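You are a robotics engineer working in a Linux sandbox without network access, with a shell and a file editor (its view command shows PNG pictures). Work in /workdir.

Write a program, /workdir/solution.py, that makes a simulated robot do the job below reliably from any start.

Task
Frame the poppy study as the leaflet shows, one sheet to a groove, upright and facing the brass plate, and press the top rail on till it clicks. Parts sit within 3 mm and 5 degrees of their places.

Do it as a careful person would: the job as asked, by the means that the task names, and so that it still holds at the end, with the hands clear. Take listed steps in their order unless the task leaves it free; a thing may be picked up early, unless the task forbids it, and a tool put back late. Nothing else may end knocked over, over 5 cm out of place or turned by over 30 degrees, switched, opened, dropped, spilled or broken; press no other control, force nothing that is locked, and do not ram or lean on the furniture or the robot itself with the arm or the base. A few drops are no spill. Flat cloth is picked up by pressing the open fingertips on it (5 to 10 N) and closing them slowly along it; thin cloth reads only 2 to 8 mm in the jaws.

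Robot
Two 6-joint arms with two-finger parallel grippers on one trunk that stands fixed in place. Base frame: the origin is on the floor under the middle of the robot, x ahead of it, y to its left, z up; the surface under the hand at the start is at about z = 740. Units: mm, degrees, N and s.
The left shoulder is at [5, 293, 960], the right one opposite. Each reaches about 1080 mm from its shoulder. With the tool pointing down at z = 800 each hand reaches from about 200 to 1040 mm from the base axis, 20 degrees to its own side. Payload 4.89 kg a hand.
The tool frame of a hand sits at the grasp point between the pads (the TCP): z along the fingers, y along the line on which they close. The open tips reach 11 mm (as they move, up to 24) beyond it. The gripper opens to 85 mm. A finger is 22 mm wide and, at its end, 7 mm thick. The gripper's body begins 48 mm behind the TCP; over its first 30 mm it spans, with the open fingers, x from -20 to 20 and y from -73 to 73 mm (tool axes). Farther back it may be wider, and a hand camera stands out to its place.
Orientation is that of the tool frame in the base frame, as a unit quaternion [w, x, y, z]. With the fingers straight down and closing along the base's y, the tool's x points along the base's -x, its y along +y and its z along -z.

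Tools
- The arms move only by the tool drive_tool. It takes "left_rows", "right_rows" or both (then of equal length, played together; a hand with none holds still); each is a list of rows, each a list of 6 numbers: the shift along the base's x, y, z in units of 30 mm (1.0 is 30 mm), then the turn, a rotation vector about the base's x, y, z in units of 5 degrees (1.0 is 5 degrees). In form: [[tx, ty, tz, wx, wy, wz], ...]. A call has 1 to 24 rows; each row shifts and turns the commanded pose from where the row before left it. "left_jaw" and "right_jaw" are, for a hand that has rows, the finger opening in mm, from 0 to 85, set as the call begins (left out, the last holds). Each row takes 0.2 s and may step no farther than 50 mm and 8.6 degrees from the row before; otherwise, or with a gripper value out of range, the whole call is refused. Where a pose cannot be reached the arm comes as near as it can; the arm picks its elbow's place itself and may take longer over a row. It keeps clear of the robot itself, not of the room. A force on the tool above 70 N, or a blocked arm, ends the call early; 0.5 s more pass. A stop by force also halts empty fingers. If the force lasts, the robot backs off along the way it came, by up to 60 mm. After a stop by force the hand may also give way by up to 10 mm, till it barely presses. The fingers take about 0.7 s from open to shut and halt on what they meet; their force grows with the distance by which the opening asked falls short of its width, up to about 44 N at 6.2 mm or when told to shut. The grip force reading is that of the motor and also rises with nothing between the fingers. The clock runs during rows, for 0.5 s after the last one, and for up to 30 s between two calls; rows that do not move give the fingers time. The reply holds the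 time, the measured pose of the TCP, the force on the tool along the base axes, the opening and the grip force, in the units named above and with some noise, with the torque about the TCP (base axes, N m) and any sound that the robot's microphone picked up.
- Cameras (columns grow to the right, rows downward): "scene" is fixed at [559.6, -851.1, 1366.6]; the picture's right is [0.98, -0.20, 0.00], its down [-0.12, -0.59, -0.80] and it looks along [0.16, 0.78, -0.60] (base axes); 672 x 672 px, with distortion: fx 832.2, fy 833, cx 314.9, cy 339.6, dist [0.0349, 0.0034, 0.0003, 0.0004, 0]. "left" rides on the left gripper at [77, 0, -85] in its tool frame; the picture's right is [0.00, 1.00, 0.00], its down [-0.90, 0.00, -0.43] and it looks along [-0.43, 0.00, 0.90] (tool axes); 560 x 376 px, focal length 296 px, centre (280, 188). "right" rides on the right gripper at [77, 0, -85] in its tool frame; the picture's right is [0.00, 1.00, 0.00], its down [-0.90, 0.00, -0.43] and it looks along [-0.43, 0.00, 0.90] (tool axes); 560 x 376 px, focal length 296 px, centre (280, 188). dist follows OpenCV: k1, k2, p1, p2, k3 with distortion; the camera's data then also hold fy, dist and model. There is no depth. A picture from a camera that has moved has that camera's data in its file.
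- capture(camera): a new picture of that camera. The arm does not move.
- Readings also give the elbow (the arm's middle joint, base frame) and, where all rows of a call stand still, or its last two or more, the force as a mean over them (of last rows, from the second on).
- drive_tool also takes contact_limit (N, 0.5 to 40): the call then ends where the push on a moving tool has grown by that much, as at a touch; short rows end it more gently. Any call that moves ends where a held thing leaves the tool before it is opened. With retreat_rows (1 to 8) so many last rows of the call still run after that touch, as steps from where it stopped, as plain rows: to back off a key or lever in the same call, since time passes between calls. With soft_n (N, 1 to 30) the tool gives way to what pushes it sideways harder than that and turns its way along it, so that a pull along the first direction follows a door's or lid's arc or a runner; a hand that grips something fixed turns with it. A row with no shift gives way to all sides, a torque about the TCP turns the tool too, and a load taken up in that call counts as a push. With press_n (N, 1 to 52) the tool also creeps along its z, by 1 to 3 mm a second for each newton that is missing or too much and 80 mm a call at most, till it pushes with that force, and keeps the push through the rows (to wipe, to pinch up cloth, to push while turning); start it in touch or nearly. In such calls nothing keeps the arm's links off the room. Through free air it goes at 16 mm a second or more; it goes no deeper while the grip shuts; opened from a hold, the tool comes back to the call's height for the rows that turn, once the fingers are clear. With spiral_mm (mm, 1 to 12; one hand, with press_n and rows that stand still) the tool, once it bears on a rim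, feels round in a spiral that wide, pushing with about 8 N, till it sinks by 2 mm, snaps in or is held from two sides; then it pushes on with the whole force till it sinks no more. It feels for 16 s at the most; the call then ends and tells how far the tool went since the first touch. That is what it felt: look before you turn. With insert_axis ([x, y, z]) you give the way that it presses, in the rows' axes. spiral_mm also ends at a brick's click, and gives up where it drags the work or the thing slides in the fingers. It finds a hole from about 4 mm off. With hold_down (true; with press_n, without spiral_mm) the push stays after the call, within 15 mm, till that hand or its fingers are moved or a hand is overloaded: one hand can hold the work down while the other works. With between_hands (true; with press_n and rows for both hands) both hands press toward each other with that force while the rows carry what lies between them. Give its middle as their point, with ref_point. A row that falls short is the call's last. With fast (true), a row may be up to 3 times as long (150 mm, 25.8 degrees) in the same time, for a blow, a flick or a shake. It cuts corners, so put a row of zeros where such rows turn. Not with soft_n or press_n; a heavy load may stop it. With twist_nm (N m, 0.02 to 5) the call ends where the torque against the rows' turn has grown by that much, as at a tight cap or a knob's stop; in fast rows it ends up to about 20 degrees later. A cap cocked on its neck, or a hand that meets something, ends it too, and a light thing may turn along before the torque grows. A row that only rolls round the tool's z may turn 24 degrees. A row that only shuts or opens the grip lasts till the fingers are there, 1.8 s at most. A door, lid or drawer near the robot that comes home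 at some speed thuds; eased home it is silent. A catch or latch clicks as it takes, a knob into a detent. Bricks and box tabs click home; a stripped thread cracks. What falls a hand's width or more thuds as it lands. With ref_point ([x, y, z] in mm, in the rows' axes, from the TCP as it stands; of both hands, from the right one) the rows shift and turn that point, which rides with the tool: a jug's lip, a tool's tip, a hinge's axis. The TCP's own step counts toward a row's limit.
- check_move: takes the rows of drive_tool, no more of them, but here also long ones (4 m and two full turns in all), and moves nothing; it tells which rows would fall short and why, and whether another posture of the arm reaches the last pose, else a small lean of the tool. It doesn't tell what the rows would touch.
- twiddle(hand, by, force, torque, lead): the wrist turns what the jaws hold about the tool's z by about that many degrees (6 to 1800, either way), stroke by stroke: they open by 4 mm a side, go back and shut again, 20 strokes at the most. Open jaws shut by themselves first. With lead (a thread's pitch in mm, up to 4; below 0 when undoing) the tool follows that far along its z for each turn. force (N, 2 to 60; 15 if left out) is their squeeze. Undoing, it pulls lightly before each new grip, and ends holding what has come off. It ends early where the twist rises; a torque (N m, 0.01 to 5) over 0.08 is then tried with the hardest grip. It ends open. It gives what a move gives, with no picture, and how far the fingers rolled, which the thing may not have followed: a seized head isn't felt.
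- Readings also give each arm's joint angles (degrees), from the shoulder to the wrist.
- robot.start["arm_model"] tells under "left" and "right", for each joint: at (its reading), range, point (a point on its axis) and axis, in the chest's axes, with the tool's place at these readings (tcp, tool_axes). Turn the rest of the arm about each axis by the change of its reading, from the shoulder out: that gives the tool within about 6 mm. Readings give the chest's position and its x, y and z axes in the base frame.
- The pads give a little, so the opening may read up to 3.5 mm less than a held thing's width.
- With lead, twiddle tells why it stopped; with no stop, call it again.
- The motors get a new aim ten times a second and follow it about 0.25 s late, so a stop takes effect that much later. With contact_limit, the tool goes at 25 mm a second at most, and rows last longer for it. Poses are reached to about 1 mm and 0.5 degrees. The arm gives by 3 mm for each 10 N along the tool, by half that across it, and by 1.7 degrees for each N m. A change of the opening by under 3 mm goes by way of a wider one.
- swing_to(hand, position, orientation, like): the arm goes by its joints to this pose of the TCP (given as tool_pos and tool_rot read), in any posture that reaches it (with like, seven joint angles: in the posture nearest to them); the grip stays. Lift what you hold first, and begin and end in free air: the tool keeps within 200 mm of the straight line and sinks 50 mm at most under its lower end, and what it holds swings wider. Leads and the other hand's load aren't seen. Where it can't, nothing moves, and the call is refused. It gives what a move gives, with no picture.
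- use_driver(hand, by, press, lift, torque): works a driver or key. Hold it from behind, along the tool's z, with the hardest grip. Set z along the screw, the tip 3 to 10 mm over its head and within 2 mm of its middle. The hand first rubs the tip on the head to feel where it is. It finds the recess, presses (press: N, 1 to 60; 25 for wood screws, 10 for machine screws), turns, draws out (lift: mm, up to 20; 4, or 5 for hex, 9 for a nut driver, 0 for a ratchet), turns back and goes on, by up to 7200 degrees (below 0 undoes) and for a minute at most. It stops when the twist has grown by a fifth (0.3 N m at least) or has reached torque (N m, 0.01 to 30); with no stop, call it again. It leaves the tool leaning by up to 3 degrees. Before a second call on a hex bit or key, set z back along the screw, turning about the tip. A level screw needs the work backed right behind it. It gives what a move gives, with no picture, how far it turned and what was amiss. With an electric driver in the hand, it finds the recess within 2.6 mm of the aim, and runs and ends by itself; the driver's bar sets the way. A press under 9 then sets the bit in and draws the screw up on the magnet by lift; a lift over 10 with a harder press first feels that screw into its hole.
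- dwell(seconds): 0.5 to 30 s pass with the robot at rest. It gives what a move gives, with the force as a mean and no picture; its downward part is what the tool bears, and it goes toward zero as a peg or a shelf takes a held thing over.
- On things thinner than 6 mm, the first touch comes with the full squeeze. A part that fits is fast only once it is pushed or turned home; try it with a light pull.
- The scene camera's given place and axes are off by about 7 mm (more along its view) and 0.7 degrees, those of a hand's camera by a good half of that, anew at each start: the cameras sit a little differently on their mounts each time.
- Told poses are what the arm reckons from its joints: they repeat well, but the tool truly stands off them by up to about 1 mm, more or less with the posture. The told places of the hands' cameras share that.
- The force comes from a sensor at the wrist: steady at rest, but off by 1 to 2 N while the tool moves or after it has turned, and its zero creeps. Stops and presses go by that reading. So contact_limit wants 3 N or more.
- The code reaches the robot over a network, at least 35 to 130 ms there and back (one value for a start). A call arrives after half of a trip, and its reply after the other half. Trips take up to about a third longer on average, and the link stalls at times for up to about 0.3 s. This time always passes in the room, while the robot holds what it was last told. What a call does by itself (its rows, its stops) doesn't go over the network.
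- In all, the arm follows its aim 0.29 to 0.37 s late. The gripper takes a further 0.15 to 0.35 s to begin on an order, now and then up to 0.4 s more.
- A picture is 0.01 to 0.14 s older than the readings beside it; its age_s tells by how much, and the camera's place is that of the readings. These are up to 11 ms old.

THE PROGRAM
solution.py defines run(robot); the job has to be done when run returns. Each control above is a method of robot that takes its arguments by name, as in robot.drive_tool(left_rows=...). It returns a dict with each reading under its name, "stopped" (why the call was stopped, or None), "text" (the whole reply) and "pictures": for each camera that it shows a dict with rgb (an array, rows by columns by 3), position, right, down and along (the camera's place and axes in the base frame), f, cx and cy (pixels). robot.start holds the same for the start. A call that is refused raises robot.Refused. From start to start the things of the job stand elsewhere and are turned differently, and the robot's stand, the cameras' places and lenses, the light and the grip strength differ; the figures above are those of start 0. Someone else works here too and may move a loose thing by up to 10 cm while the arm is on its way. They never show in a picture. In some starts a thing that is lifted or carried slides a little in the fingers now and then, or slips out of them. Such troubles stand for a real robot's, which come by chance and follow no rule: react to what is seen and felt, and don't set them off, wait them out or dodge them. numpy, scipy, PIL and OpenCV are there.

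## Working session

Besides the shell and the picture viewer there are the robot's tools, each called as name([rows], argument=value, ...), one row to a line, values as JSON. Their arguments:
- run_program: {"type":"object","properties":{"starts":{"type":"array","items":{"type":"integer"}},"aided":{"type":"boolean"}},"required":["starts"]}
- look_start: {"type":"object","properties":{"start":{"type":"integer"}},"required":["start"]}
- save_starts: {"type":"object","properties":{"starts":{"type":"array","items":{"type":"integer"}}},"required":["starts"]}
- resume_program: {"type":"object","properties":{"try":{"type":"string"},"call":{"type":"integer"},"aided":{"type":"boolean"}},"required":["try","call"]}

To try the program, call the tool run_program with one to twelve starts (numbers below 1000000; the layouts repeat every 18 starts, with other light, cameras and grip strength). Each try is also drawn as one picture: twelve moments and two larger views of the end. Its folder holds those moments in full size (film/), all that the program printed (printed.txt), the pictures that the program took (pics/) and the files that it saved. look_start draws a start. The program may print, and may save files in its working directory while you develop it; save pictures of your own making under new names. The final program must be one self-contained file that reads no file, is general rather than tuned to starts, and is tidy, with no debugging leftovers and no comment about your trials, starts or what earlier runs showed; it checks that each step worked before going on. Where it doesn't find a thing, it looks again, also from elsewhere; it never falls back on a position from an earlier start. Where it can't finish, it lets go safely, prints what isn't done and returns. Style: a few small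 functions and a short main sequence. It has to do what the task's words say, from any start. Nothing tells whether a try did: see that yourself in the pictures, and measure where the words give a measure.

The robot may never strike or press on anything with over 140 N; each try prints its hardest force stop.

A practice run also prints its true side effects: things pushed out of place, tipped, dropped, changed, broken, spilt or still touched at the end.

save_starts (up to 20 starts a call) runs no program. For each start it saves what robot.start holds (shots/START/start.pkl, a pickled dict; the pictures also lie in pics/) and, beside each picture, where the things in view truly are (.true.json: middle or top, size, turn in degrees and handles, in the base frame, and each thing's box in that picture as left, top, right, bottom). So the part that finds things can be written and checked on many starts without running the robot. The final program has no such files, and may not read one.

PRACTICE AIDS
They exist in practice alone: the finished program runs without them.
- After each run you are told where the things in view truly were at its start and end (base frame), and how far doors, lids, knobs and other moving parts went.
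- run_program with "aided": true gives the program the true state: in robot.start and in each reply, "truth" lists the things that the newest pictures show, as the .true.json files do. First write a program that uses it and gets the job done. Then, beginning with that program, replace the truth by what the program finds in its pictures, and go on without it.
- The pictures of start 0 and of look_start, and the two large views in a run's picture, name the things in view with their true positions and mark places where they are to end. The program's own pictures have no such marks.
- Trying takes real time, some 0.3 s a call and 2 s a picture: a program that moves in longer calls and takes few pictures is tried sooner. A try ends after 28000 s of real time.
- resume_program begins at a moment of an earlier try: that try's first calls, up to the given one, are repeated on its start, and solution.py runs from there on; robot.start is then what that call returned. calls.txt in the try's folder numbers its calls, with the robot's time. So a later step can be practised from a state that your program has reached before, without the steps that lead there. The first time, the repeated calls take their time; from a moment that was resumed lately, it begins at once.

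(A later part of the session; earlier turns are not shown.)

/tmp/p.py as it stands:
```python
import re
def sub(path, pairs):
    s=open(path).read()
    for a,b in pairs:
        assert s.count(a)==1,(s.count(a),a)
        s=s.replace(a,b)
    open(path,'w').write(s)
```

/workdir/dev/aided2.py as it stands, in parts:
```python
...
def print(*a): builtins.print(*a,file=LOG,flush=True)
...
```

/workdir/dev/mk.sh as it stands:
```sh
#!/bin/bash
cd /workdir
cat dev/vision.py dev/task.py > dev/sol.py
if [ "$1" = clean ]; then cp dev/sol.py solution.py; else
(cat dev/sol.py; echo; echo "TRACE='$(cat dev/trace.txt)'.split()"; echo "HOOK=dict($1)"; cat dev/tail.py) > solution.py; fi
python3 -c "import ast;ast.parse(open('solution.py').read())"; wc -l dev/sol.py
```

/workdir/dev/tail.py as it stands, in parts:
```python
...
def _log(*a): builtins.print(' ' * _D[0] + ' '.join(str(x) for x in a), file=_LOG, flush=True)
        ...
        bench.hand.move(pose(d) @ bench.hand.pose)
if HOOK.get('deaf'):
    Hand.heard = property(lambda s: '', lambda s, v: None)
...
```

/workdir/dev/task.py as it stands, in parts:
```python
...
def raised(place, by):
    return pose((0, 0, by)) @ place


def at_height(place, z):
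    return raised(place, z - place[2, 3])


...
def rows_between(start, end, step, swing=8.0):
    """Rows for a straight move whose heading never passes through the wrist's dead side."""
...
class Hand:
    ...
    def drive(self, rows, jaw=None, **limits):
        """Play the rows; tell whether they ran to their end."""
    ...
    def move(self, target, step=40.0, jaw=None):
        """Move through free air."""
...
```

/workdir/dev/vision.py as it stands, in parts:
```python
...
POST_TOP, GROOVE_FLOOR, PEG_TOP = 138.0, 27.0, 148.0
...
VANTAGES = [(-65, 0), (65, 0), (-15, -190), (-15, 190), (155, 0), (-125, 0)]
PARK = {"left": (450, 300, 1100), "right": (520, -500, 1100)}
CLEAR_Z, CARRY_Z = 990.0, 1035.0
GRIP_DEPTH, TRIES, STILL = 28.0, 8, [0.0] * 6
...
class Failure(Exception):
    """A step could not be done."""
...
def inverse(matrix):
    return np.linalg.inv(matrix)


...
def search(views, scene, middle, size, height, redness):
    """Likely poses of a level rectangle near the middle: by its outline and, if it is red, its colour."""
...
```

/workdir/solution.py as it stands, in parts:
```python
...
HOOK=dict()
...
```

```bash
cd /workdir && grep -n -A200 "== frame_sheet poppy" runs/044_start79/log.txt | cut -c1-190 | head -80
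```

```text
125:== frame_sheet poppy study
126- == pick_from_stand poppy study
127-  #43 75.5 l [449.2, 301.0, 1100.2] -0.2 F [-0.5, -0.9, -0.4] gap 85.2 0.1   
128-  #44 77.2 r [784.4, -249.3, 989.7] -90.3 F [0.3, 0.6, 0.0] gap 0.0 27.2   
129-  #45 80.5 r [621.8, -455.9, 986.1] 0.1 F [-2.0, 1.4, -0.5] gap 37.9 0.0 {'right_jaw': 38}  
130-  view 15 right
131-  #47 83.9 r [686.6, -455.1, 989.5] -89.9 F [-0.3, -0.1, 0.1] gap 37.9 0.0   
132-  #48 85.2 r [685.8, -454.6, 938.5] -89.8 F [-0.3, 0.3, 0.5] gap 37.9 0.1   
133-  view 16 right
134-  fit [15, 16] framing board mid[ 731.21 -250.27  756.53] yaw -89.92 tilt[-0.  0.] [0.81 0.77]
135-  best_fit [15, 16] 15 1.00 poppy study mid[ 686.5  -455.39  802.85] yaw -89.97 tilt[0.12 0.01]
136-  #50 87.2 r [686.4, -455.5, 889.9] -89.8 F [0.4, 0.1, -0.2] gap 37.9 0.0   
137-  #51 89.5 r [686.5, -455.7, 853.9] -89.8 F [-0.5, 0.3, 0.0] gap 37.9 0.0 {'contact_limit': 5.0}  
138-  #52 91.8 r [686.6, -455.7, 853.9] -89.9 F [0.3, 0.1, -0.1] gap 4.1 30.2 {'right_jaw': 0}  
139- -> pick_from_stand True
140- #53 94.7 r [686.4, -455.6, 1035.1] -89.8 F [-0.4, 0.5, -1.0] gap 4.1 29.7   
141-       * poppy study ([686.0, -455.0, 978.0], -90.0, 0, [922.0, 1033.0])
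142- == lower_sheet poppy study
143-  == line_up poppy study
144-   #54 97.0 r [776.1, -249.3, 1032.5] -89.9 F [-0.7, 0.2, 0.1] gap 0.0 27.4  STOP  the held thing left the tool; the commanded  ['heard: thud']
145-         * poppy study ([741.0, -359.0, 818.0], -88.0, 15, [748.0, 888.0])
146-   !! line_up Missed()
147-  !! lower_sheet Missed()
148- #55 99.1 r [776.1, -249.4, 1032.6] -89.9 F [-0.9, 0.5, 0.0] gap 18.0 0.1 {'right_jaw': 18.0}  
149- == pick_from_stand poppy study
150-  #56 102.4 r [621.1, -456.2, 987.8] 0.0 F [-2.3, 0.8, -0.9] gap 37.9 0.1 {'right_jaw': 38}  
151-  view 17 right
152-  #58 105.8 r [686.9, -454.8, 989.6] -89.8 F [-1.2, 0.4, 0.2] gap 37.9 0.1   
153-  #59 107.1 r [687.0, -455.4, 938.8] -89.7 F [-0.7, 0.3, 0.7] gap 37.9 0.1   
154-  view 18 right
155-  fit [17, 18] framing board mid[ 731.03 -250.18  756.49] yaw -89.94 tilt[-0.  0.] [0.75 0.71]
156-  best_fit [17, 18] 15 0.53 poppy study mid[ 686.69 -432.7   801.82] yaw -90.21 tilt[0.22 0.07]
157-  == find_board
158-   #61 109.2 r [686.6, -455.5, 989.6] -89.7 F [-0.5, 0.6, -0.7] gap 37.9 0.0   
159-   #62 112.5 r [636.0, -250.5, 1119.2] -0.2 F [-3.4, 0.2, -0.3] gap 37.9 0.1   
160-   view 19 right
161-   #64 114.2 r [761.1, -250.4, 1119.7] -0.2 F [-2.9, -0.1, 0.1] gap 37.9 0.0   
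162-   view 20 right
163-   best_fit [19, 20] 26 0.89 framing board mid[ 731.12 -249.89  756.46] yaw -89.99 tilt[-0.  0.]
164-  misfit 0.37 [-0.33 -0.09 -0.03  0.   -0.   -0.05]
165- -> pick_from_stand False
166- == pick_fallen poppy study
167-  == find_fallen poppy study
168-   #66 118.5 r [635.5, -248.3, 1119.9] 0.2 F [-2.8, 0.6, -0.3] gap 37.9 0.1   
169-   view 21 right
170-   #68 120.3 r [760.3, -248.2, 1119.2] 0.2 F [-3.1, 0.8, -0.1] gap 37.9 0.1   
171-   view 22 right
172-   best_fit [21, 22] 78 0.59 poppy study mid[ 726.08 -473.2   757.69] x[ 0.   -1.   -0.07] top[-0.99 -0.01  0.12]
173-   #70 125.0 r [686.2, -438.9, 1120.0] -0.2 F [-3.1, 0.4, 0.9] gap 37.9 0.0   
174-   view 23 right
175-   best_fit [22, 23] 78 0.66 poppy study mid[ 795.24 -300.08  753.96] x[1.   0.01 0.01] top[ 0.01 -1.   -0.02]
176-   #72 130.1 r [685.4, -79.9, 1119.7] 0.3 F [-2.7, 0.1, -0.1] gap 37.9 0.1   
177-   view 24 right
178-   best_fit [23, 24] 78 0.67 poppy study mid[804.55 -36.76 792.5 ] x[ 0.01 -1.   -0.02] top[-0.84 -0.02  0.54]
179-   #74 134.3 r [760.7, -248.5, 1119.7] -0.2 F [-3.4, 0.8, 0.4] gap 37.9 0.1   
180-   view 25 right
181-   best_fit [24, 25] 78 0.62 poppy study mid[736.7  -51.09 819.38] x[ 0.   -1.    0.01] top[-0.88  0.01  0.47]
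182-   #76 138.8 r [575.1, -248.2, 1119.6] -0.2 F [-2.9, 0.2, 0.4] gap 37.9 0.1   
183-   view 26 right
184-   best_fit [25, 26] 78 0.55 poppy study mid[775.17  -0.2  737.55] x[-1. -0.  0.] top[-0.    1.    0.01]
185-   !! find_fallen Failure('the poppy study is not to be seen')
186-  !! pick_fallen Failure('the poppy study is not to be seen')
187- !! frame_sheet Failure('the poppy study is not to be seen')
188-#78 142.7 r [575.8, -248.0, 1035.5] -0.2 F [-3.7, 1.3, 0.4] gap 37.9 0.1   
189-cpu 24.271678913
```

```bash
cd /workdir && python3 - <<'E'
import glob,re
seen=set();n=set()
for f in sorted(glob.glob('runs/0*_start*/log.txt')):
    L=open(f).read().splitlines()
    run=f.split('/')[1]; st=run.split('start')[1]
    n.add(st)
    for i,l in enumerate(L):
        if 'held thing left' in l:
            hook=any('HOOK' in m for m in L[max(0,i-8):i])
            nxt=[m.strip() for m in L[i+1:i+5] if m.strip().startswith('*')]
            print(run,'H' if hook else ' ',re.sub(r' F .*gap',' gap',l.strip())[:60],'thud' if 'thud' in l else '    ',' | '.join(x[2:70] for x in nxt[:2]))
print(len(n))
E
```

```text
006_start2   16.6 right [ 797.  -104.6  900. ] 89.0 gap 0.0 17.2 stopped       backing board ([796.0, -104.0, 803.0], -91.0, 0, [748.0, 858.0])
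006_start4   17.2 right [744.9 -70.  900.2] 92.1 gap 0.0 22.1 stopped in       backing board ([745.0, -70.0, 803.0], -88.0, 0, [748.0, 858.0])
006_start5   74.4 right [ 747.  -414.7  900.4] 88.5 gap 0.0 27.8 stopped       window mount ([743.0, -415.0, 803.0], -91.0, 5, [748.0, 858.0])
006_start5   137.8 right [609.1 -44.9 790.4] 88.1 gap 0.0 25.5 stopped in      poppy study ([702.0, -258.0, 830.0], 165.0, 0, [775.0, 885.0]) | top rail ([609.0, -45.0, 757.0], 89.0, 0, [748.0, 767.0])
006_start5   138.8 right [609.9 -45.2 798.8] 88.1 gap 0.0 27.5 stopped in      
006_start6   16.1 right [739.1 -29.9 901.5] 92.1 gap 0.0 25.9 stopped in       backing board ([797.0, -27.0, 757.0], -91.0, 106, [740.0, 774.0])
006_start9   82.8 right [ 758.9 -461.1  899.4] 89.6 gap 0.0 31.6 stopped       
007_start6   30.9 right [738.9 -29.2 959.7] 91.9 gap 0.0 25.8 stopped in       backing board ([737.0, -29.0, 803.0], -88.0, 3, [748.0, 858.0])
007_start6   114.1 right [ 642.3 -442.3  950.4] 92.1 gap 0.0 28.4 stopped      poppy study ([642.0, -442.0, 803.0], -88.0, 0, [748.0, 858.0])
007_start6   128.6 right [ 642.7 -443.1  989.6] 92.3 gap 0.0 28.0 stopped      poppy study ([642.0, -437.0, 803.0], -88.0, 0, [748.0, 858.0])
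007_start6   252.7 right [ 552.6 -164.5  923.1] 78.1 gap 0.0 25.9 stopped      top rail ([574.0, -176.0, 757.0], -102.0, 0, [748.0, 767.0])
009_start18   #28 42.9 r [744.0, -23.2, 955.2] -89.0 gap 0.0 20.4  STOP  t      backing board ([743.0, -23.0, 803.0], -89.0, 0, [748.0, 858.0])
010_start21   #59 101.7 r [636.8, -453.6, 1034.8] -89.8 gap 0.0 20.0  STOP thud poppy study ([577.0, -455.0, 756.0], -90.0, 104, [741.0, 772.0])
010_start28   #162 259.2 r [571.2, -249.1, 941.1] -93.4 gap 0.0 22.4  STOP      top rail ([577.0, -252.0, 757.0], -96.0, 0, [748.0, 767.0])
010_start31   #90 146.3 r [747.6, -456.1, 955.3] -90.0 gap 0.0 26.4  STOP       window mount ([753.0, -455.0, 803.0], -90.0, 7, [748.0, 858.0])
010_start31   #103 168.8 r [747.7, -456.0, 997.6] -90.2 gap 0.0 26.3  STOP      window mount ([750.0, -453.0, 803.0], -90.0, 4, [748.0, 858.0])
011_start21   #79 141.8 r [747.1, -454.3, 946.1] -89.4 gap 0.0 20.4  STOP       window mount ([748.0, -455.0, 803.0], -89.0, 0, [748.0, 858.0])
011_start35   #56 94.8 r [645.5, -560.8, 944.4] -88.5 gap 0.0 21.2  STOP        poppy study ([645.0, -560.0, 803.0], -89.0, 0, [748.0, 858.0])
011_start35   #67 114.3 r [645.2, -560.5, 949.3] -88.2 gap 0.0 21.1  STOP       poppy study ([643.0, -561.0, 803.0], -88.0, 2, [748.0, 858.0])
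011_start35   #176 297.9 r [535.1, -437.1, 865.1] -96.4 gap 0.0 21.1  STOP      top rail ([538.0, -435.0, 755.0], 83.0, 9, [740.0, 770.0])
011_start35   #386 622.5 r [692.3, -331.4, 1118.0] -0.1 gap 0.0 14.2  STOP thud top rail ([693.0, -446.0, 770.0], 164.0, 90, [748.0, 792.0])
028_start44   #146 247.1 r [563.3, -326.7, 874.8] -78.1 gap 0.0 21.5  STOP      top rail ([565.0, -325.0, 757.0], -78.0, 0, [748.0, 767.0])
028_start52   #53 92.8 r [644.9, -443.3, 959.6] -88.5 gap 0.0 29.2  STOP        poppy study ([642.0, -442.0, 803.0], -88.0, 4, [748.0, 858.0])
028_start52   #91 160.8 r [756.2, -440.8, 949.6] -88.4 gap 0.0 28.7  STOP       window mount ([752.0, -438.0, 803.0], -88.0, 3, [748.0, 858.0])
028_start52   #129 228.7 r [636.0, -33.4, 950.2] -88.9 gap 0.0 28.9  STOP       glass pane ([630.0, -32.0, 803.0], -89.0, 5, [748.0, 858.0])
031_start37   #26 43.8 r [731.2, 8.4, 965.8] -84.7 gap 0.0 31.4  STOP  the      glass pane ([618.0, -1.0, 803.0], -85.0, 2, [748.0, 858.0]) | backing board ([676.0, 5.0, 768.0], -85.0, 90, [766.0, 770.0])
033_start41   #234 424.0 r [715.5, -70.2, 789.1] -0.6 gap 17.7 1.9 {'press      glass pane ([717.0, -3.0, 762.0], -91.0, 77, [748.0, 776.0]) | glass pane ([719.0, 90.0, 762.0], -90.0, 77, [748.0, 776.0])
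033_start41   #269 499.1 r [721.4, 75.0, 774.7] 0.3 gap 18.1 1.0 {'press_n      glass pane ([722.0, 144.0, 746.0], -90.0, 90, [740.0, 752.0]) | window mount ([706.0, -248.0, 830.0], -15.0, 180, [775.0, 885.0])
033_start41   #281 519.6 r [722.6, 89.7, 773.8] 0.6 gap 18.4 0.9 {'press_n      glass pane ([722.0, 160.0, 746.0], -89.0, 90, [740.0, 751.0])
033_start42   #235 436.3 r [719.2, -6.2, 793.7] 1.0 gap 18.0 1.1 {'press_n      glass pane ([701.0, 63.0, 763.0], -90.0, 78, [750.0, 776.0]) | glass pane ([695.0, 62.0, 758.0], -83.0, 90, [740.0, 776.0])
036_start39   #234 399.0 r [577.9, -711.9, 1035.4] 94.5 gap 0.0 28.3  STOP      poppy study ([655.0, -702.0, 742.0], -85.0, 90, [740.0, 744.0])
037_start48   #273 513.9 r [683.4, -520.3, 1033.0] -86.3 gap 0.0 21.8  STO thud window mount ([698.0, -692.0, 741.0], -86.0, 90, [740.0, 743.0])
038_start38   #197 363.7 r [655.9, -359.4, 1035.2] 55.5 gap 0.0 34.1  STOP thud poppy study ([623.0, -393.0, 750.0], 24.0, 90, [748.0, 752.0])
039_start41   #98 175.4 r [688.1, -524.3, 773.1] 3.0 gap 20.7 0.0 {'press_      poppy study ([692.0, -589.0, 742.0], -87.0, 90, [740.0, 744.0])
040_start56   #80 138.6 r [788.2, -514.3, 956.3] 89.0 gap 0.0 33.2  STOP        window mount ([795.0, -514.0, 803.0], -91.0, 7, [748.0, 858.0])
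040_start57   #107 187.0 r [637.4, -45.2, 942.6] 90.0 gap 0.0 25.6  STOP        glass pane ([640.0, -45.0, 803.0], -90.0, 3, [748.0, 858.0])
041_start63   #148 279.7 r [656.2, -223.0, 1035.0] -19.2 gap 0.0 17.1  STO thud top rail ([619.0, -210.0, 757.0], 131.0, 0, [748.0, 767.0])
041_start64   #80 148.4 r [753.6, -533.5, 954.0] -87.2 gap 0.0 30.2  STOP       window mount ([756.0, -533.0, 803.0], -87.0, 3, [748.0, 858.0])
041_start65   #96 164.3 r [761.8, -477.8, 938.5] 91.0 gap 0.0 25.9  STOP        window mount ([759.0, -477.0, 803.0], -89.0, 3, [748.0, 858.0])
041_start70   #80 139.6 r [755.4, -439.7, 959.9] -88.1 gap 0.0 25.5  STOP       
043_start65   #273 496.3 r [644.9, -69.6, 988.9] 91.1 gap 0.0 26.2  STOP        glass pane ([645.0, -71.0, 803.0], -90.0, 0, [748.0, 858.0])
043_start65   #336 592.5 r [547.2, -112.2, 895.3] -87.2 gap 0.0 22.5  STOP      top rail ([564.0, -111.0, 757.0], 92.0, 0, [748.0, 767.0])
044_start73   #115 195.4 r [619.0, 0.8, 963.6] -84.7 gap 0.0 26.0  STOP  t      glass pane ([617.0, -1.0, 803.0], -85.0, 3, [748.0, 858.0])
044_start73   #164 276.0 r [537.6, -205.2, 918.1] -88.2 gap 0.0 19.2  STOP thud top rail ([248.0, -140.0, 34.0], -167.0, 15, [0.0, 68.0]) | top rail ([256.0, -178.0, 22.0], -163.0, 90, [0.0, 44.0])
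044_start74   #52 92.5 r [680.2, -512.4, 950.5] 89.2 gap 0.0 32.9  STOP  t      poppy study ([679.0, -512.0, 803.0], -91.0, 0, [748.0, 858.0])
044_start77   #26 43.6 r [757.8, -5.9, 991.8] 88.7 gap 0.0 22.4  STOP  the      glass pane ([646.0, -3.0, 803.0], -91.0, 0, [748.0, 858.0]) | backing board ([703.0, -4.0, 768.0], -91.0, 90, [766.0, 770.0])
044_start79   #54 97.0 r [776.1, -249.3, 1032.5] -89.9 gap 0.0 27.4  STOP  thud poppy study ([741.0, -359.0, 818.0], -88.0, 15, [748.0, 888.0])
044_start80   #52 95.5 r [641.4, -515.0, 942.1] -89.8 gap 0.0 29.7  STOP        
75
```

View /workdir/runs/044_start79/film.png

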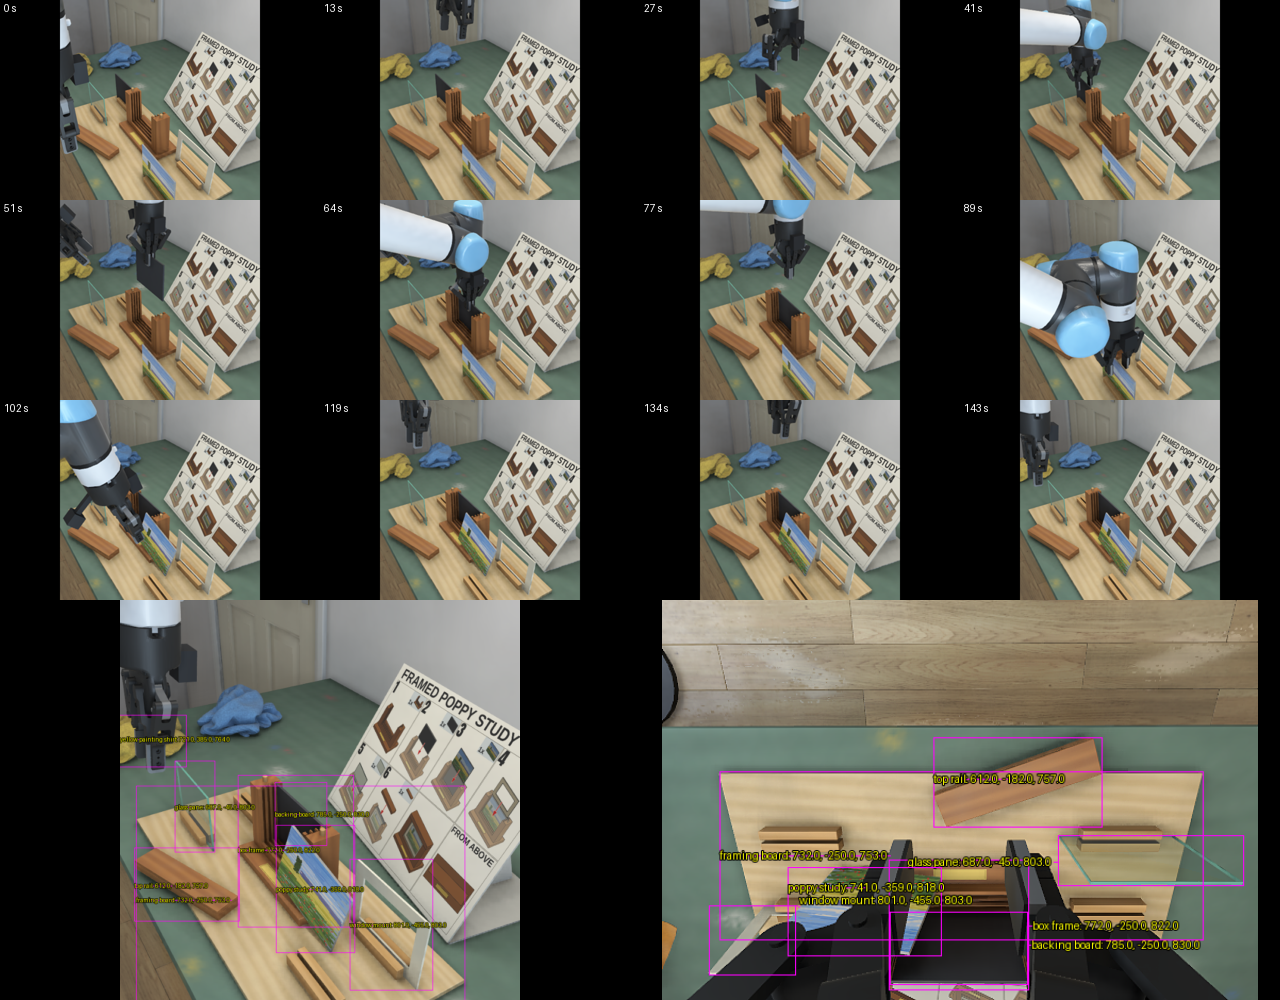

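```bash
cd /workdir && python3 - <<'E'
import glob,re
v=[]
for f in sorted(glob.glob('runs/0[2-4]*_start*/log.txt')):
    for l in open(f):
        m=re.search(r'best_fit \[(.*)\] (\d+) ([\d.]+) (top rail|box frame|framing board)',l)
        if m: v.append((m[4],'search' if int(m[2])>20 else 'n'+m[2],float(m[3]),f.split('/')[1]))
import collections
d=collections.defaultdict(list)
for a,b,c,e in v: d[a,b].append((c,e))
for k in sorted(d): print(k,len(d[k]),sorted(d[k])[:9])
E
cat > /tmp/e.py <<'E'
exec(open('/tmp/p.py').read())
sub('dev/vision.py',[('"left": (450, 300, 1100)','"left": (400, 560, 1100)')])
sub('dev/tail.py',[('''if HOOK.get('deaf'):''','''_ls = lower_sheet
def lower_sheet(bench, sheet, seat, first):
    if HOOK.get('drop') and 'drop' not in _done:
        rng = np.random.default_rng(int(bench.robot.start['pictures']['scene']['rgb'].sum()) + HOOK['drop'])
        k, share = rng.choice(HOOK.get('which', (0, 1, 2, 3))), rng.uniform(-0.35, 0.9)
        if sheet is bench.sheets[k]:
            _done.add('drop'); hand = bench.hand; _log('HOOK drop', sheet.name, round(share, 2))
            goal = bench.frame.pose @ at_height(seat, PEG_TOP + 30) @ inverse(hand.hold)
            rows = rows_between(hand.pose, goal, 8); n = int(max(share, 0) * len(rows))
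            if share < 0: hand.move(raised(hand.pose, share * 350))
            if n: hand.drive(rows[:n] + [STILL])
            hand.part = None
            rest = (np.array(rows[:1]) * 3).tolist() * 3 if share >= 0 else [[0, 0, .66, 0, 0, 0]] * 3
            hand.drive(rest + [STILL] * 5, jaw=14)
            raise Missed
    return _ls(bench, sheet, seat, first)
_fs = frame_sheet
def frame_sheet(bench, sheet, groove):
    _fs(bench, sheet, groove)
    if HOOK.get('short') and 'drop' in _done: raise Failure('RECOVERED')
if HOOK.get('deaf'):''')])
E
python3 /tmp/e.py && dev/mk.sh "drop=1,short=1"
```

```text
('box frame', 'n12') 71 [(0.0, '024_start36'), (0.0, '024_start36'), (0.0, '024_start36'), (0.0, '024_start36'), (0.0, '024_start36'), (0.0, '027_start46'), (0.0, '027_start46'), (0.0, '027_start46'), (0.0, '027_start50')]
('box frame', 'n14') 40 [(0.79, '028_start43'), (0.85, '030_start42'), (0.85, '030_start42'), (0.85, '035_start42'), (0.87, '028_start42'), (0.87, '028_start42'), (0.87, '030_start42'), (0.87, '030_start42'), (0.87, '030_start42')]
('box frame', 'search') 124 [(0.28, '041_start64'), (0.31, '041_start64'), (0.31, '041_start64'), (0.31, '042_start63'), (0.33, '041_start64'), (0.35, '041_start64'), (0.79, '042_start63'), (0.83, '041_start63'), (0.83, '042_start63')]
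('framing board', 'n12') 70 [(0.0, '027_start52'), (0.22, '027_start43'), (0.23, '027_start42'), (0.28, '027_start42'), (0.29, '027_start47'), (0.34, '027_start52'), (0.38, '027_start42'), (0.39, '027_start42'), (0.39, '027_start44')]
('framing board', 'n14') 25 [(0.69, '030_start42'), (0.74, '031_start37'), (0.77, '030_start41'), (0.8, '030_start42'), (0.82, '031_start42'), (0.82, '032_start42'), (0.84, '034_start42'), (0.85, '033_start42'), (0.85, '033_start42')]
('framing board', 'search') 86 [(0.67, '044_start73'), (0.72, '043_start63'), (0.74, '042_start63'), (0.74, '043_start63'), (0.75, '036_start43'), (0.75, '044_start77'), (0.77, '041_start63'), (0.78, '036_start47'), (0.79, '036_start43')]
('top rail', 'n1') 57 [(0.67, '041_start63'), (0.78, '040_start58'), (0.81, '037_start51'), (0.81, '041_start69'), (0.82, '040_start61'), (0.82, '041_start63'), (0.82, '042_start63'), (0.84, '027_start49'), (0.85, '043_start65')]
('top rail', 'n18') 15 [(0.86, '028_start43'), (0.93, '027_start51'), (0.96, '024_start36'), (0.96, '027_start47'), (0.97, '028_start52'), (0.97, '034_start41'), (0.98, '027_start46'), (0.98, '027_start48'), (0.98, '027_start53')]
('top rail', 'n3') 58 [(0.65, '044_start73'), (0.87, '042_start71'), (0.88, '027_start48'), (0.88, '035_start37'), (0.88, '040_start55'), (0.89, '037_start48'), (0.89, '038_start48'), (0.89, '042_start63'), (0.9, '036_start43')]
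('top rail', 'n9') 116 [(0.72, '027_start50'), (0.72, '044_start75'), (0.73, '044_start75'), (0.74, '028_start44'), (0.79, '040_start55'), (0.8, '041_start70'), (0.81, '040_start60'), (0.82, '027_start46'), (0.82, '028_start44')]
('top rail', 'search') 45 [(0.55, '044_start73'), (0.59, '044_start73'), (0.66, '044_start73'), (0.87, '040_start61'), (0.88, '041_start69'), (0.89, '036_start43'), (0.91, '043_start65'), (0.92, '041_start63'), (0.93, '037_start51')]
1124 dev/sol.py
```

run_program(starts=[0,1,2,3,4,5,6,7,8,9,10,11], aided=true)

```text
start 0: the program ran to its end; ended at 255 s after 135 calls; force stops 0; side effects: none; picture: runs/045_start0/film.png
truly, at the start (base frame, mm): box frame middle [722.0, -228.0, 822.0], turned -89.0 degrees; glass pane middle [634.0, -24.0, 803.0], turned -89.0 degrees; window mount middle [753.0, -433.0, 803.0], turned -89.0 degrees; poppy study middle [640.0, -434.0, 803.0], turned -89.0 degrees; backing board middle [744.0, -23.0, 803.0], turned -89.0 degrees; top rail middle [602.0, -230.0, 757.0], turned -89.0 degrees; framing board middle [682.0, -229.0, 753.0], turned -89.0 degrees; yellow painting shirt middle [671.0, 385.0, 764.0], its own corners (two of the hem, then the upper outer ends) [[647.0, 412.0, 741.0], [634.0, 364.0, 742.0], [696.0, 294.0, 741.0], [576.0, 463.0, 743.0]], the middle of its top edge [674.0, 426.0, 741.0], 25% lying open
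truly, at the end (base frame, mm): box frame middle [722.0, -228.0, 822.0], turned -89.0 degrees; glass pane middle [684.0, -66.0, 795.0], turned -105.0 degrees; window mount middle [718.0, -229.0, 830.0], turned -89.0 degrees; poppy study middle [726.0, -229.0, 830.0], turned -89.0 degrees; backing board middle [736.0, -228.0, 830.0], turned -89.0 degrees; top rail middle [602.0, -230.0, 757.0], turned -89.0 degrees; framing board middle [682.0, -229.0, 753.0], turned -89.0 degrees
Stopped: the glass pane is not to be seen. Not fitted: glass pane, top rail.

start 1: the program ran to its end; ended at 191 s after 107 calls; force stops 0; side effects: none; picture: runs/045_start1/film.png
truly, at the start (base frame, mm): box frame middle [724.0, -197.0, 822.0], turned -85.0 degrees; glass pane middle [620.0, -1.0, 803.0], turned -85.0 degrees; window mount middle [772.0, -398.0, 803.0], turned -85.0 degrees; poppy study middle [659.0, -409.0, 803.0], turned -85.0 degrees; backing board middle [730.0, 10.0, 803.0], turned -85.0 degrees; top rail middle [541.0, -205.0, 755.0], turned 92.0 degrees
truly, at the end (base frame, mm): box frame middle [724.0, -197.0, 822.0], turned -85.0 degrees; glass pane middle [620.0, -1.0, 803.0], turned -85.0 degrees; window mount middle [719.0, -199.0, 905.0], turned -86.0 degrees; poppy study middle [729.0, -197.0, 830.0], turned -85.0 degrees; backing board middle [738.0, -196.0, 830.0], turned -85.0 degrees; top rail middle [541.0, -205.0, 755.0], turned 92.0 degrees; framing board middle [684.0, -200.0, 753.0], turned -85.0 degrees; frame leaflet middle [997.0, -252.0, 873.0], turned -89.0 degrees
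Stopped: the table's edge is not to be seen. Not fitted: window mount, glass pane, top rail.

start 2: the program ran to its end; ended at 227 s after 117 calls; force stops 0; side effects: none; picture: runs/045_start2/film.png
truly, at the start (base frame, mm): box frame middle [767.0, -309.0, 822.0], turned -91.0 degrees; glass pane middle [686.0, -103.0, 803.0], turned -91.0 degrees; window mount middle [793.0, -514.0, 803.0], turned -91.0 degrees; poppy study middle [679.0, -513.0, 803.0], turned -91.0 degrees; backing board middle [796.0, -104.0, 803.0], turned -91.0 degrees; top rail middle [624.0, -83.0, 757.0], turned 79.0 degrees; framing board middle [727.0, -308.0, 753.0], turned -91.0 degrees
truly, at the end (base frame, mm): box frame middle [767.0, -309.0, 822.0], turned -91.0 degrees; glass pane middle [686.0, -103.0, 803.0], turned -91.0 degrees; window mount middle [776.0, -687.0, 799.0], turned 89.0 degrees; poppy study middle [772.0, -310.0, 830.0], turned -91.0 degrees; backing board middle [781.0, -309.0, 830.0], turned -91.0 degrees; top rail middle [624.0, -83.0, 757.0], turned 79.0 degrees; framing board middle [727.0, -308.0, 753.0], turned -91.0 degrees
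Stopped: the window mount is not to be seen. Not fitted: window mount, glass pane, top rail.

start 3: the program ran to its end; ended at 196 s after 106 calls; force stops 0; side effects: none; picture: runs/045_start3/film.png
truly, at the start (base frame, mm): box frame middle [722.0, -250.0, 822.0], turned -90.0 degrees; glass pane middle [637.0, -45.0, 803.0], turned -90.0 degrees; window mount middle [751.0, -455.0, 803.0], turned -90.0 degrees; poppy study middle [637.0, -455.0, 803.0], turned -90.0 degrees; backing board middle [747.0, -45.0, 803.0], turned -90.0 degrees; top rail middle [585.0, -265.0, 757.0], turned -61.0 degrees; framing board middle [682.0, -250.0, 753.0], turned -90.0 degrees; yellow painting shirt middle [671.0, 385.0, 764.0], its own corners (two of the hem, then the upper outer ends) [[647.0, 412.0, 741.0], [634.0, 364.0, 742.0], [696.0, 294.0, 741.0], [576.0, 463.0, 743.0]], the middle of its top edge [674.0, 426.0, 741.0], 25% lying open
truly, at the end (base frame, mm): box frame middle [722.0, -250.0, 822.0], turned -90.0 degrees; glass pane middle [637.0, -45.0, 803.0], turned -90.0 degrees; window mount middle [721.0, -254.0, 904.0], turned -86.0 degrees; poppy study middle [727.0, -250.0, 830.0], turned -90.0 degrees; backing board middle [736.0, -250.0, 830.0], turned -90.0 degrees; top rail middle [585.0, -265.0, 757.0], turned -61.0 degrees; framing board middle [682.0, -250.0, 753.0], turned -90.0 degrees
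Stopped: the fallen window mount cannot be slid to the table's edge. Not fitted: window mount, glass pane, top rail.

start 4: the program ran to its end; ended at 156 s after 81 calls; force stops 0; side effects: none; picture: runs/045_start4/film.png
truly, at the start (base frame, mm): box frame middle [727.0, -276.0, 822.0], turned -88.0 degrees; glass pane middle [635.0, -74.0, 803.0], turned -88.0 degrees; window mount middle [762.0, -480.0, 803.0], turned -88.0 degrees; poppy study middle [649.0, -484.0, 803.0], turned -88.0 degrees; backing board middle [745.0, -70.0, 803.0], turned -88.0 degrees; top rail middle [607.0, -280.0, 757.0], turned -88.0 degrees; framing board middle [687.0, -277.0, 753.0], turned -88.0 degrees
truly, at the end (base frame, mm): box frame middle [727.0, -276.0, 822.0], turned -88.0 degrees; glass pane middle [635.0, -74.0, 803.0], turned -88.0 degrees; window mount middle [762.0, -480.0, 803.0], turned -88.0 degrees; poppy study middle [698.0, -378.0, 818.0], turned -88.0 degrees; backing board middle [740.0, -276.0, 830.0], turned -88.0 degrees; top rail middle [607.0, -280.0, 757.0], turned -88.0 degrees; framing board middle [687.0, -277.0, 753.0], turned -88.0 degrees
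Stopped: the poppy study is not to be seen. Not fitted: poppy study, window mount, glass pane, top rail.

start 5: the program ran to its end; ended at 166 s after 89 calls; force stops 0; side effects: none; picture: runs/045_start5/film.png
truly, at the start (base frame, mm): box frame middle [704.0, -253.0, 822.0], turned 165.0 degrees; glass pane middle [647.0, -3.0, 803.0], turned -91.0 degrees; window mount middle [750.0, -415.0, 803.0], turned -91.0 degrees; poppy study middle [637.0, -413.0, 803.0], turned -91.0 degrees; backing board middle [757.0, -5.0, 803.0], turned -91.0 degrees; top rail middle [607.0, -45.0, 757.0], turned 88.0 degrees; framing board middle [687.0, -209.0, 753.0], turned -91.0 degrees
truly, at the end (base frame, mm): box frame middle [704.0, -253.0, 822.0], turned 165.0 degrees; glass pane middle [647.0, -3.0, 803.0], turned -91.0 degrees; window mount middle [751.0, -415.0, 803.0], turned -91.0 degrees; poppy study middle [703.0, -258.0, 830.0], turned 165.0 degrees; backing board middle [701.0, -267.0, 830.0], turned 165.0 degrees; top rail middle [607.0, -45.0, 757.0], turned 88.0 degrees; framing board middle [687.0, -209.0, 753.0], turned -91.0 degrees; frame leaflet middle [983.0, -293.0, 873.0], turned -87.0 degrees
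Stopped: RECOVERED. Not fitted: poppy study, window mount, glass pane, top rail.

start 6: the program ran to its end; ended at 355 s after 186 calls; force stops 0; side effects: none; picture: runs/045_start6/film.png
truly, at the start (base frame, mm): box frame middle [721.0, -234.0, 822.0], turned -88.0 degrees; glass pane middle [629.0, -32.0, 803.0], turned -88.0 degrees; window mount middle [756.0, -438.0, 803.0], turned -88.0 degrees; poppy study middle [642.0, -442.0, 803.0], turned -88.0 degrees; backing board middle [739.0, -29.0, 803.0], turned -88.0 degrees; top rail middle [552.0, -164.0, 757.0], turned -102.0 degrees; framing board middle [681.0, -236.0, 753.0], turned -88.0 degrees
truly, at the end (base frame, mm): box frame middle [721.0, -235.0, 822.0], turned -88.0 degrees; glass pane middle [629.0, -33.0, 803.0], turned -88.0 degrees; window mount middle [758.0, -439.0, 803.0], turned -88.0 degrees; poppy study middle [725.0, -234.0, 830.0], turned -88.0 degrees; backing board middle [735.0, -234.0, 830.0], turned -88.0 degrees; top rail middle [553.0, -164.0, 757.0], turned -102.0 degrees; framing board middle [681.0, -236.0, 753.0], turned -88.0 degrees; frame leaflet middle [961.0, -299.0, 873.0], turned -86.0 degrees
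Stopped: RECOVERED. Not fitted: poppy study, window mount, glass pane, top rail.

start 7: the program ran to its end; ended at 97 s after 74 calls; force stops 0; side effects: none; picture: runs/045_start7/film.png
truly, at the start (base frame, mm): box frame middle [772.0, -250.0, 822.0], turned -90.0 degrees; glass pane middle [687.0, -45.0, 803.0], turned -90.0 degrees; window mount middle [801.0, -455.0, 803.0], turned -90.0 degrees; poppy study middle [687.0, -455.0, 803.0], turned -90.0 degrees; backing board middle [797.0, -45.0, 803.0], turned -90.0 degrees; top rail middle [612.0, -182.0, 757.0], turned -70.0 degrees; framing board middle [732.0, -250.0, 753.0], turned -90.0 degrees
truly, at the end (base frame, mm): box frame middle [772.0, -250.0, 822.0], turned -90.0 degrees; glass pane middle [686.0, -45.0, 803.0], turned -90.0 degrees; window mount middle [801.0, -455.0, 803.0], turned -90.0 degrees; poppy study middle [687.0, -455.0, 803.0], turned -90.0 degrees; backing board middle [743.0, -45.0, 768.0], turned -90.0 degrees; top rail middle [612.0, -182.0, 757.0], turned -70.0 degrees; framing board middle [732.0, -250.0, 753.0], turned -90.0 degrees; frame leaflet middle [1017.0, -295.0, 873.0], turned -99.0 degrees
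Stopped: the left hand cannot get to [743. -46. 818.]. Not fitted: backing board, poppy study, window mount, glass pane, top rail.
A hand could not be withdrawn.

start 8: the program ran to its end; ended at 212 s after 110 calls; force stops 0; side effects: none; picture: runs/045_start8/film.png
truly, at the start (base frame, mm): box frame middle [724.0, -307.0, 822.0], turned -90.0 degrees; glass pane middle [638.0, -103.0, 803.0], turned -90.0 degrees; window mount middle [755.0, -512.0, 803.0], turned -90.0 degrees; poppy study middle [641.0, -513.0, 803.0], turned -90.0 degrees; backing board middle [748.0, -102.0, 803.0], turned -90.0 degrees; top rail middle [563.0, -326.0, 757.0], turned -78.0 degrees
truly, at the end (base frame, mm): box frame middle [724.0, -307.0, 822.0], turned -90.0 degrees; glass pane middle [638.0, -103.0, 803.0], turned -90.0 degrees; window mount middle [861.0, -358.0, 783.0], turned -97.0 degrees; poppy study middle [729.0, -307.0, 830.0], turned -90.0 degrees; backing board middle [737.0, -307.0, 830.0], turned -90.0 degrees; top rail middle [563.0, -326.0, 757.0], turned -78.0 degrees; framing board middle [684.0, -308.0, 753.0], turned -90.0 degrees
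Stopped: the window mount is not to be seen. Not fitted: window mount, glass pane, top rail.

start 9: the program ran to its end; ended at 112 s after 58 calls; force stops 0; side effects: bf study is still touched; picture: runs/045_start9/film.png
truly, at the start (base frame, mm): box frame middle [797.0, -268.0, 822.0], turned 90.0 degrees; glass pane middle [648.0, -51.0, 803.0], turned -90.0 degrees; window mount middle [763.0, -461.0, 803.0], turned -90.0 degrees; poppy study middle [649.0, -461.0, 803.0], turned -90.0 degrees; backing board middle [758.0, -51.0, 803.0], turned -90.0 degrees; top rail middle [579.0, -196.0, 757.0], turned 100.0 degrees; framing board middle [693.0, -256.0, 753.0], turned -90.0 degrees
truly, at the end (base frame, mm): box frame middle [797.0, -268.0, 822.0], turned 90.0 degrees; glass pane middle [648.0, -51.0, 803.0], turned -90.0 degrees; window mount middle [763.0, -461.0, 803.0], turned -90.0 degrees; poppy study middle [722.0, -362.0, 984.0], turned 3.0 degrees; backing board middle [784.0, -268.0, 830.0], turned 90.0 degrees; top rail middle [579.0, -196.0, 757.0], turned 100.0 degrees; framing board middle [693.0, -256.0, 753.0], turned -90.0 degrees; frame leaflet middle [989.0, -252.0, 873.0], turned -89.0 degrees
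Stopped: row 1 steps farther than a row can; nothing moved. Not fitted: poppy study, window mount, glass pane, top rail.

start 10: the program ran to its end; ended at 151 s after 78 calls; force stops 0; side effects: none; picture: runs/045_start10/film.png
truly, at the start (base frame, mm): box frame middle [718.0, -330.0, 822.0], turned -87.0 degrees; glass pane middle [624.0, -129.0, 803.0], turned -87.0 degrees; window mount middle [756.0, -533.0, 803.0], turned -87.0 degrees; poppy study middle [643.0, -538.0, 803.0], turned -87.0 degrees; backing board middle [734.0, -124.0, 803.0], turned -87.0 degrees; top rail middle [572.0, -249.0, 757.0], turned -93.0 degrees; framing board middle [678.0, -332.0, 753.0], turned -87.0 degrees
truly, at the end (base frame, mm): box frame middle [718.0, -330.0, 822.0], turned -87.0 degrees; glass pane middle [624.0, -129.0, 803.0], turned -87.0 degrees; window mount middle [756.0, -533.0, 803.0], turned -87.0 degrees; poppy study middle [713.0, -333.0, 905.0], turned -86.0 degrees; backing board middle [732.0, -329.0, 830.0], turned -87.0 degrees; top rail middle [572.0, -249.0, 757.0], turned -93.0 degrees; framing board middle [678.0, -332.0, 753.0], turned -87.0 degrees; frame leaflet middle [965.0, -373.0, 873.0], turned -88.0 degrees
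Stopped: the poppy study is not to be seen. Not fitted: poppy study, window mount, glass pane, top rail.

start 11: the program ran to its end; ended at 159 s after 87 calls; force stops 0; side effects: bf mount is still touched; picture: runs/045_start11/film.png
truly, at the start (base frame, mm): box frame middle [703.0, -281.0, 822.0], turned -173.0 degrees; glass pane middle [645.0, -69.0, 803.0], turned -89.0 degrees; window mount middle [765.0, -477.0, 803.0], turned -89.0 degrees; poppy study middle [651.0, -479.0, 803.0], turned -89.0 degrees; backing board middle [755.0, -67.0, 803.0], turned -89.0 degrees; top rail middle [553.0, -111.0, 756.0], turned 93.0 degrees; yellow painting shirt middle [671.0, 335.0, 764.0], its own corners (two of the hem, then the upper outer ends) [[647.0, 362.0, 741.0], [634.0, 314.0, 742.0], [696.0, 244.0, 741.0], [576.0, 413.0, 743.0]], the middle of its top edge [674.0, 376.0, 741.0], 25% lying open
truly, at the end (base frame, mm): box frame middle [704.0, -281.0, 822.0], turned -173.0 degrees; glass pane middle [645.0, -69.0, 803.0], turned -89.0 degrees; window mount middle [736.0, -388.0, 984.0], turned -126.0 degrees; poppy study middle [704.0, -286.0, 830.0], turned -173.0 degrees; backing board middle [705.0, -295.0, 830.0], turned -173.0 degrees; top rail middle [553.0, -111.0, 756.0], turned 92.0 degrees; framing board middle [693.0, -273.0, 753.0], turned -89.0 degrees; frame leaflet middle [992.0, -372.0, 873.0], turned -99.0 degrees
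Stopped: row 1 steps farther than a row can; nothing moved. Not fitted: window mount, glass pane, top rail.
```

```bash
cd /workdir && for r in runs/045_start*; do echo $r $(grep HOOK $r/log.txt); grep -A6 HOOK $r/log.txt | grep '\*' | tail -2; done; tail -30 runs/045_start7/log.txt | cut -c1-200
python3 - <<'E'
import cv2,glob,numpy as np
ims=[]
for s in (0,1,2,3,4,8,10,7):
    f=sorted(glob.glob(f'/workdir/runs/045_start{s}/film/*'))
    im=cv2.imread(f'/workdir/runs/045_start{s}/film.png')[600:1000,120:520]
    cv2.putText(im,str(s),(5,25),0,1,(0,0,255),2); ims.append(im)
cv2.imwrite('/workdir/v/a.png',np.vstack([np.hstack(ims[:4]),np.hstack(ims[4:])]))
E
```

```text
runs/045_start0 HOOK drop glass pane 0.1
       * glass pane ([684.0, -66.0, 795.0], -105.0, 33, [748.0, 842.0])
       * window mount ([718.0, -229.0, 830.0], -89.0, 0, [775.0, 885.0])
runs/045_start1 HOOK drop window mount 0.88
       * window mount ([726.0, -229.0, 983.0], -84.0, 0, [928.0, 1038.0])
       * window mount ([719.0, -199.0, 905.0], -86.0, 37, [816.0, 993.0])
runs/045_start10 HOOK drop poppy study 0.82
       * poppy study ([706.0, -376.0, 984.0], -88.0, 0, [929.0, 1039.0])
       * poppy study ([713.0, -333.0, 905.0], -86.0, 38, [816.0, 994.0])
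runs/045_start11 HOOK drop window mount 0.48
       * window mount ([736.0, -388.0, 984.0], -126.0, 0, [929.0, 1039.0])
runs/045_start2 HOOK drop window mount 0.3
       * window mount ([782.0, -460.0, 980.0], -91.0, 0, [925.0, 1035.0])
       * window mount ([776.0, -687.0, 799.0], 89.0, 177, [740.0, 858.0])
runs/045_start3 HOOK drop window mount 0.83
       * window mount ([725.0, -290.0, 982.0], -90.0, 0, [927.0, 1037.0])
       * window mount ([721.0, -254.0, 904.0], -86.0, 39, [814.0, 994.0])
runs/045_start4 HOOK drop poppy study 0.39
       * poppy study ([678.0, -410.0, 984.0], -88.0, 0, [929.0, 1039.0])
       * poppy study ([698.0, -378.0, 818.0], -88.0, 9, [763.0, 872.0])
runs/045_start5 HOOK drop poppy study -0.11
       * poppy study ([637.0, -412.0, 946.0], -92.0, 0, [891.0, 1001.0])
       * poppy study ([634.0, -419.0, 803.0], -91.0, 4, [748.0, 858.0])
runs/045_start6 HOOK drop poppy study 0.52
       * poppy study ([685.0, -338.0, 984.0], -88.0, 0, [929.0, 1039.0])
       * poppy study ([627.0, -327.0, 764.0], -87.0, 98, [748.0, 779.0])
runs/045_start7
runs/045_start8 HOOK drop window mount 0.79
       * window mount ([727.0, -354.0, 984.0], -90.0, 0, [929.0, 1039.0])
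       * window mount ([861.0, -358.0, 783.0], -97.0, 139, [740.0, 825.0])
runs/045_start9 HOOK drop poppy study 0.53
       * poppy study ([722.0, -362.0, 983.0], 3.0, 0, [928.0, 1039.0])
      * poppy study ([722.0, -362.0, 984.0], 3.0, 0, [929.0, 1040.0])
   check right hand would fall short: row 3, 4 (row 3: joint 3 at its end (1 is at the shoulder); short by 18.0 mm and 0.0 degrees; no clear posture reaches th
   check right hand would fall short: row 4, 5, 6, 7 (row 4: joint 6 at its end (1 is at the shoulder); short by 10.0 mm and 21.0 degrees; no clear posture rea
   check right hand would fall short: row 3, 4, 5, 6 (row 3: joint 6 at its end (1 is at the shoulder); short by 13.0 mm and 21.0 degrees; no clear posture rea
   check right hand would fall short: row 3, 4 (row 3: joint 3 at its end (1 is at the shoulder); short by 81.0 mm and 0.0 degrees; no clear posture reaches th
   check right hand would fall short: row 4, 5, 6, 7 (row 4: joint 3 at its end (1 is at the shoulder); short by 23.0 mm and 31.0 degrees; no clear posture rea
   check right hand would fall short: row 3, 4, 5, 6 (row 3: joint 6 at its end (1 is at the shoulder); short by 20.0 mm and 26.0 degrees; no clear posture rea
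   check right hand would fall short: row 1, 3, 4 (row 1: joint 3 at its end (1 is at the shoulder); short by 10.0 mm and 1.0 degrees; no clear posture reaches
   check right hand would fall short: row 4, 5, 6, 7 (row 4: joint 3 at its end (1 is at the shoulder); short by 33.0 mm and 42.0 degrees; no clear posture rea
   check right hand would fall short: row 3, 4 (row 3: joint 3 at its end (1 is at the shoulder); short by 83.0 mm and 0.0 degrees; no clear posture reaches th
   check right hand would fall short: row 4, 5, 6, 7 (row 4: joint 3 at its end (1 is at the shoulder); short by 23.0 mm and 31.0 degrees; no clear posture rea
   check right hand would fall short: row 3, 4, 5, 6 (row 3: joint 6 at its end (1 is at the shoulder); short by 21.0 mm and 25.0 degrees; no clear posture rea
   check right hand would fall short: row 1, 2, 3, 4 (row 1: joint 3 at its end (1 is at the shoulder); short by 26.0 mm and 2.0 degrees; no clear posture reac
   check right hand would fall short: row 3, 4, 5, 6, 7 (row 3: joint 3 at its end (1 is at the shoulder); short by 5.0 mm and 4.0 degrees; no clear posture re
  -> slide False
  == slide backing board
   #64 83.2 r [519.0, -500.0, 1100.3] -0.2 F [3.6, -0.2, 3.2] gap 38.0 0.0   
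   check every row is in reach
   #66 88.8 l [741.2, -44.7, 989.2] 180.0 F [-0.8, -2.8, 1.3] gap 30.4 0.0 {'left_jaw': 30.0}  
   #67 90.4 l [741.1, -46.2, 979.5] 158.5 F [-1.5, -3.2, 0.9] gap 30.4 0.0 {'left_jaw': 30.0}  
   #68 91.3 l [740.8, -47.4, 979.1] 158.1 F [-1.1, -2.9, 2.2] gap 30.4 0.1 {'left_jaw': 30.0}  
   #69 92.2 l [740.8, -47.2, 978.1] 158.2 F [-1.1, -3.4, 1.8] gap 30.4 0.1 {'left_jaw': 30.0}  
   #70 93.1 l [739.9, -48.5, 978.1] 158.2 F [-1.5, -3.2, 1.9] gap 30.4 0.0 {'left_jaw': 30.0}  
   !! slide Failure('the left hand cannot get to [743. -46. 818.]')
  !! pick_fallen Failure('the left hand cannot get to [743. -46. 818.]')
 !! frame_sheet Failure('the left hand cannot get to [743. -46. 818.]')
#71 94.4 r [519.5, -499.8, 1035.0] -0.2 F [2.6, -0.7, 3.2] gap 38.0 0.0   
#72 95.5 l [740.0, -48.3, 989.6] 158.2 F [-1.5, -3.2, 1.9] gap 30.4 0.0   
#73 96.5 l [738.4, -46.8, 991.1] 158.2 F [-1.6, -3.7, 0.8] gap 30.4 0.1   
#74 97.4 l [736.0, -45.1, 990.8] 158.2 F [-1.3, -2.4, 1.8] gap 30.4 0.1   
cpu 13.343543315
```

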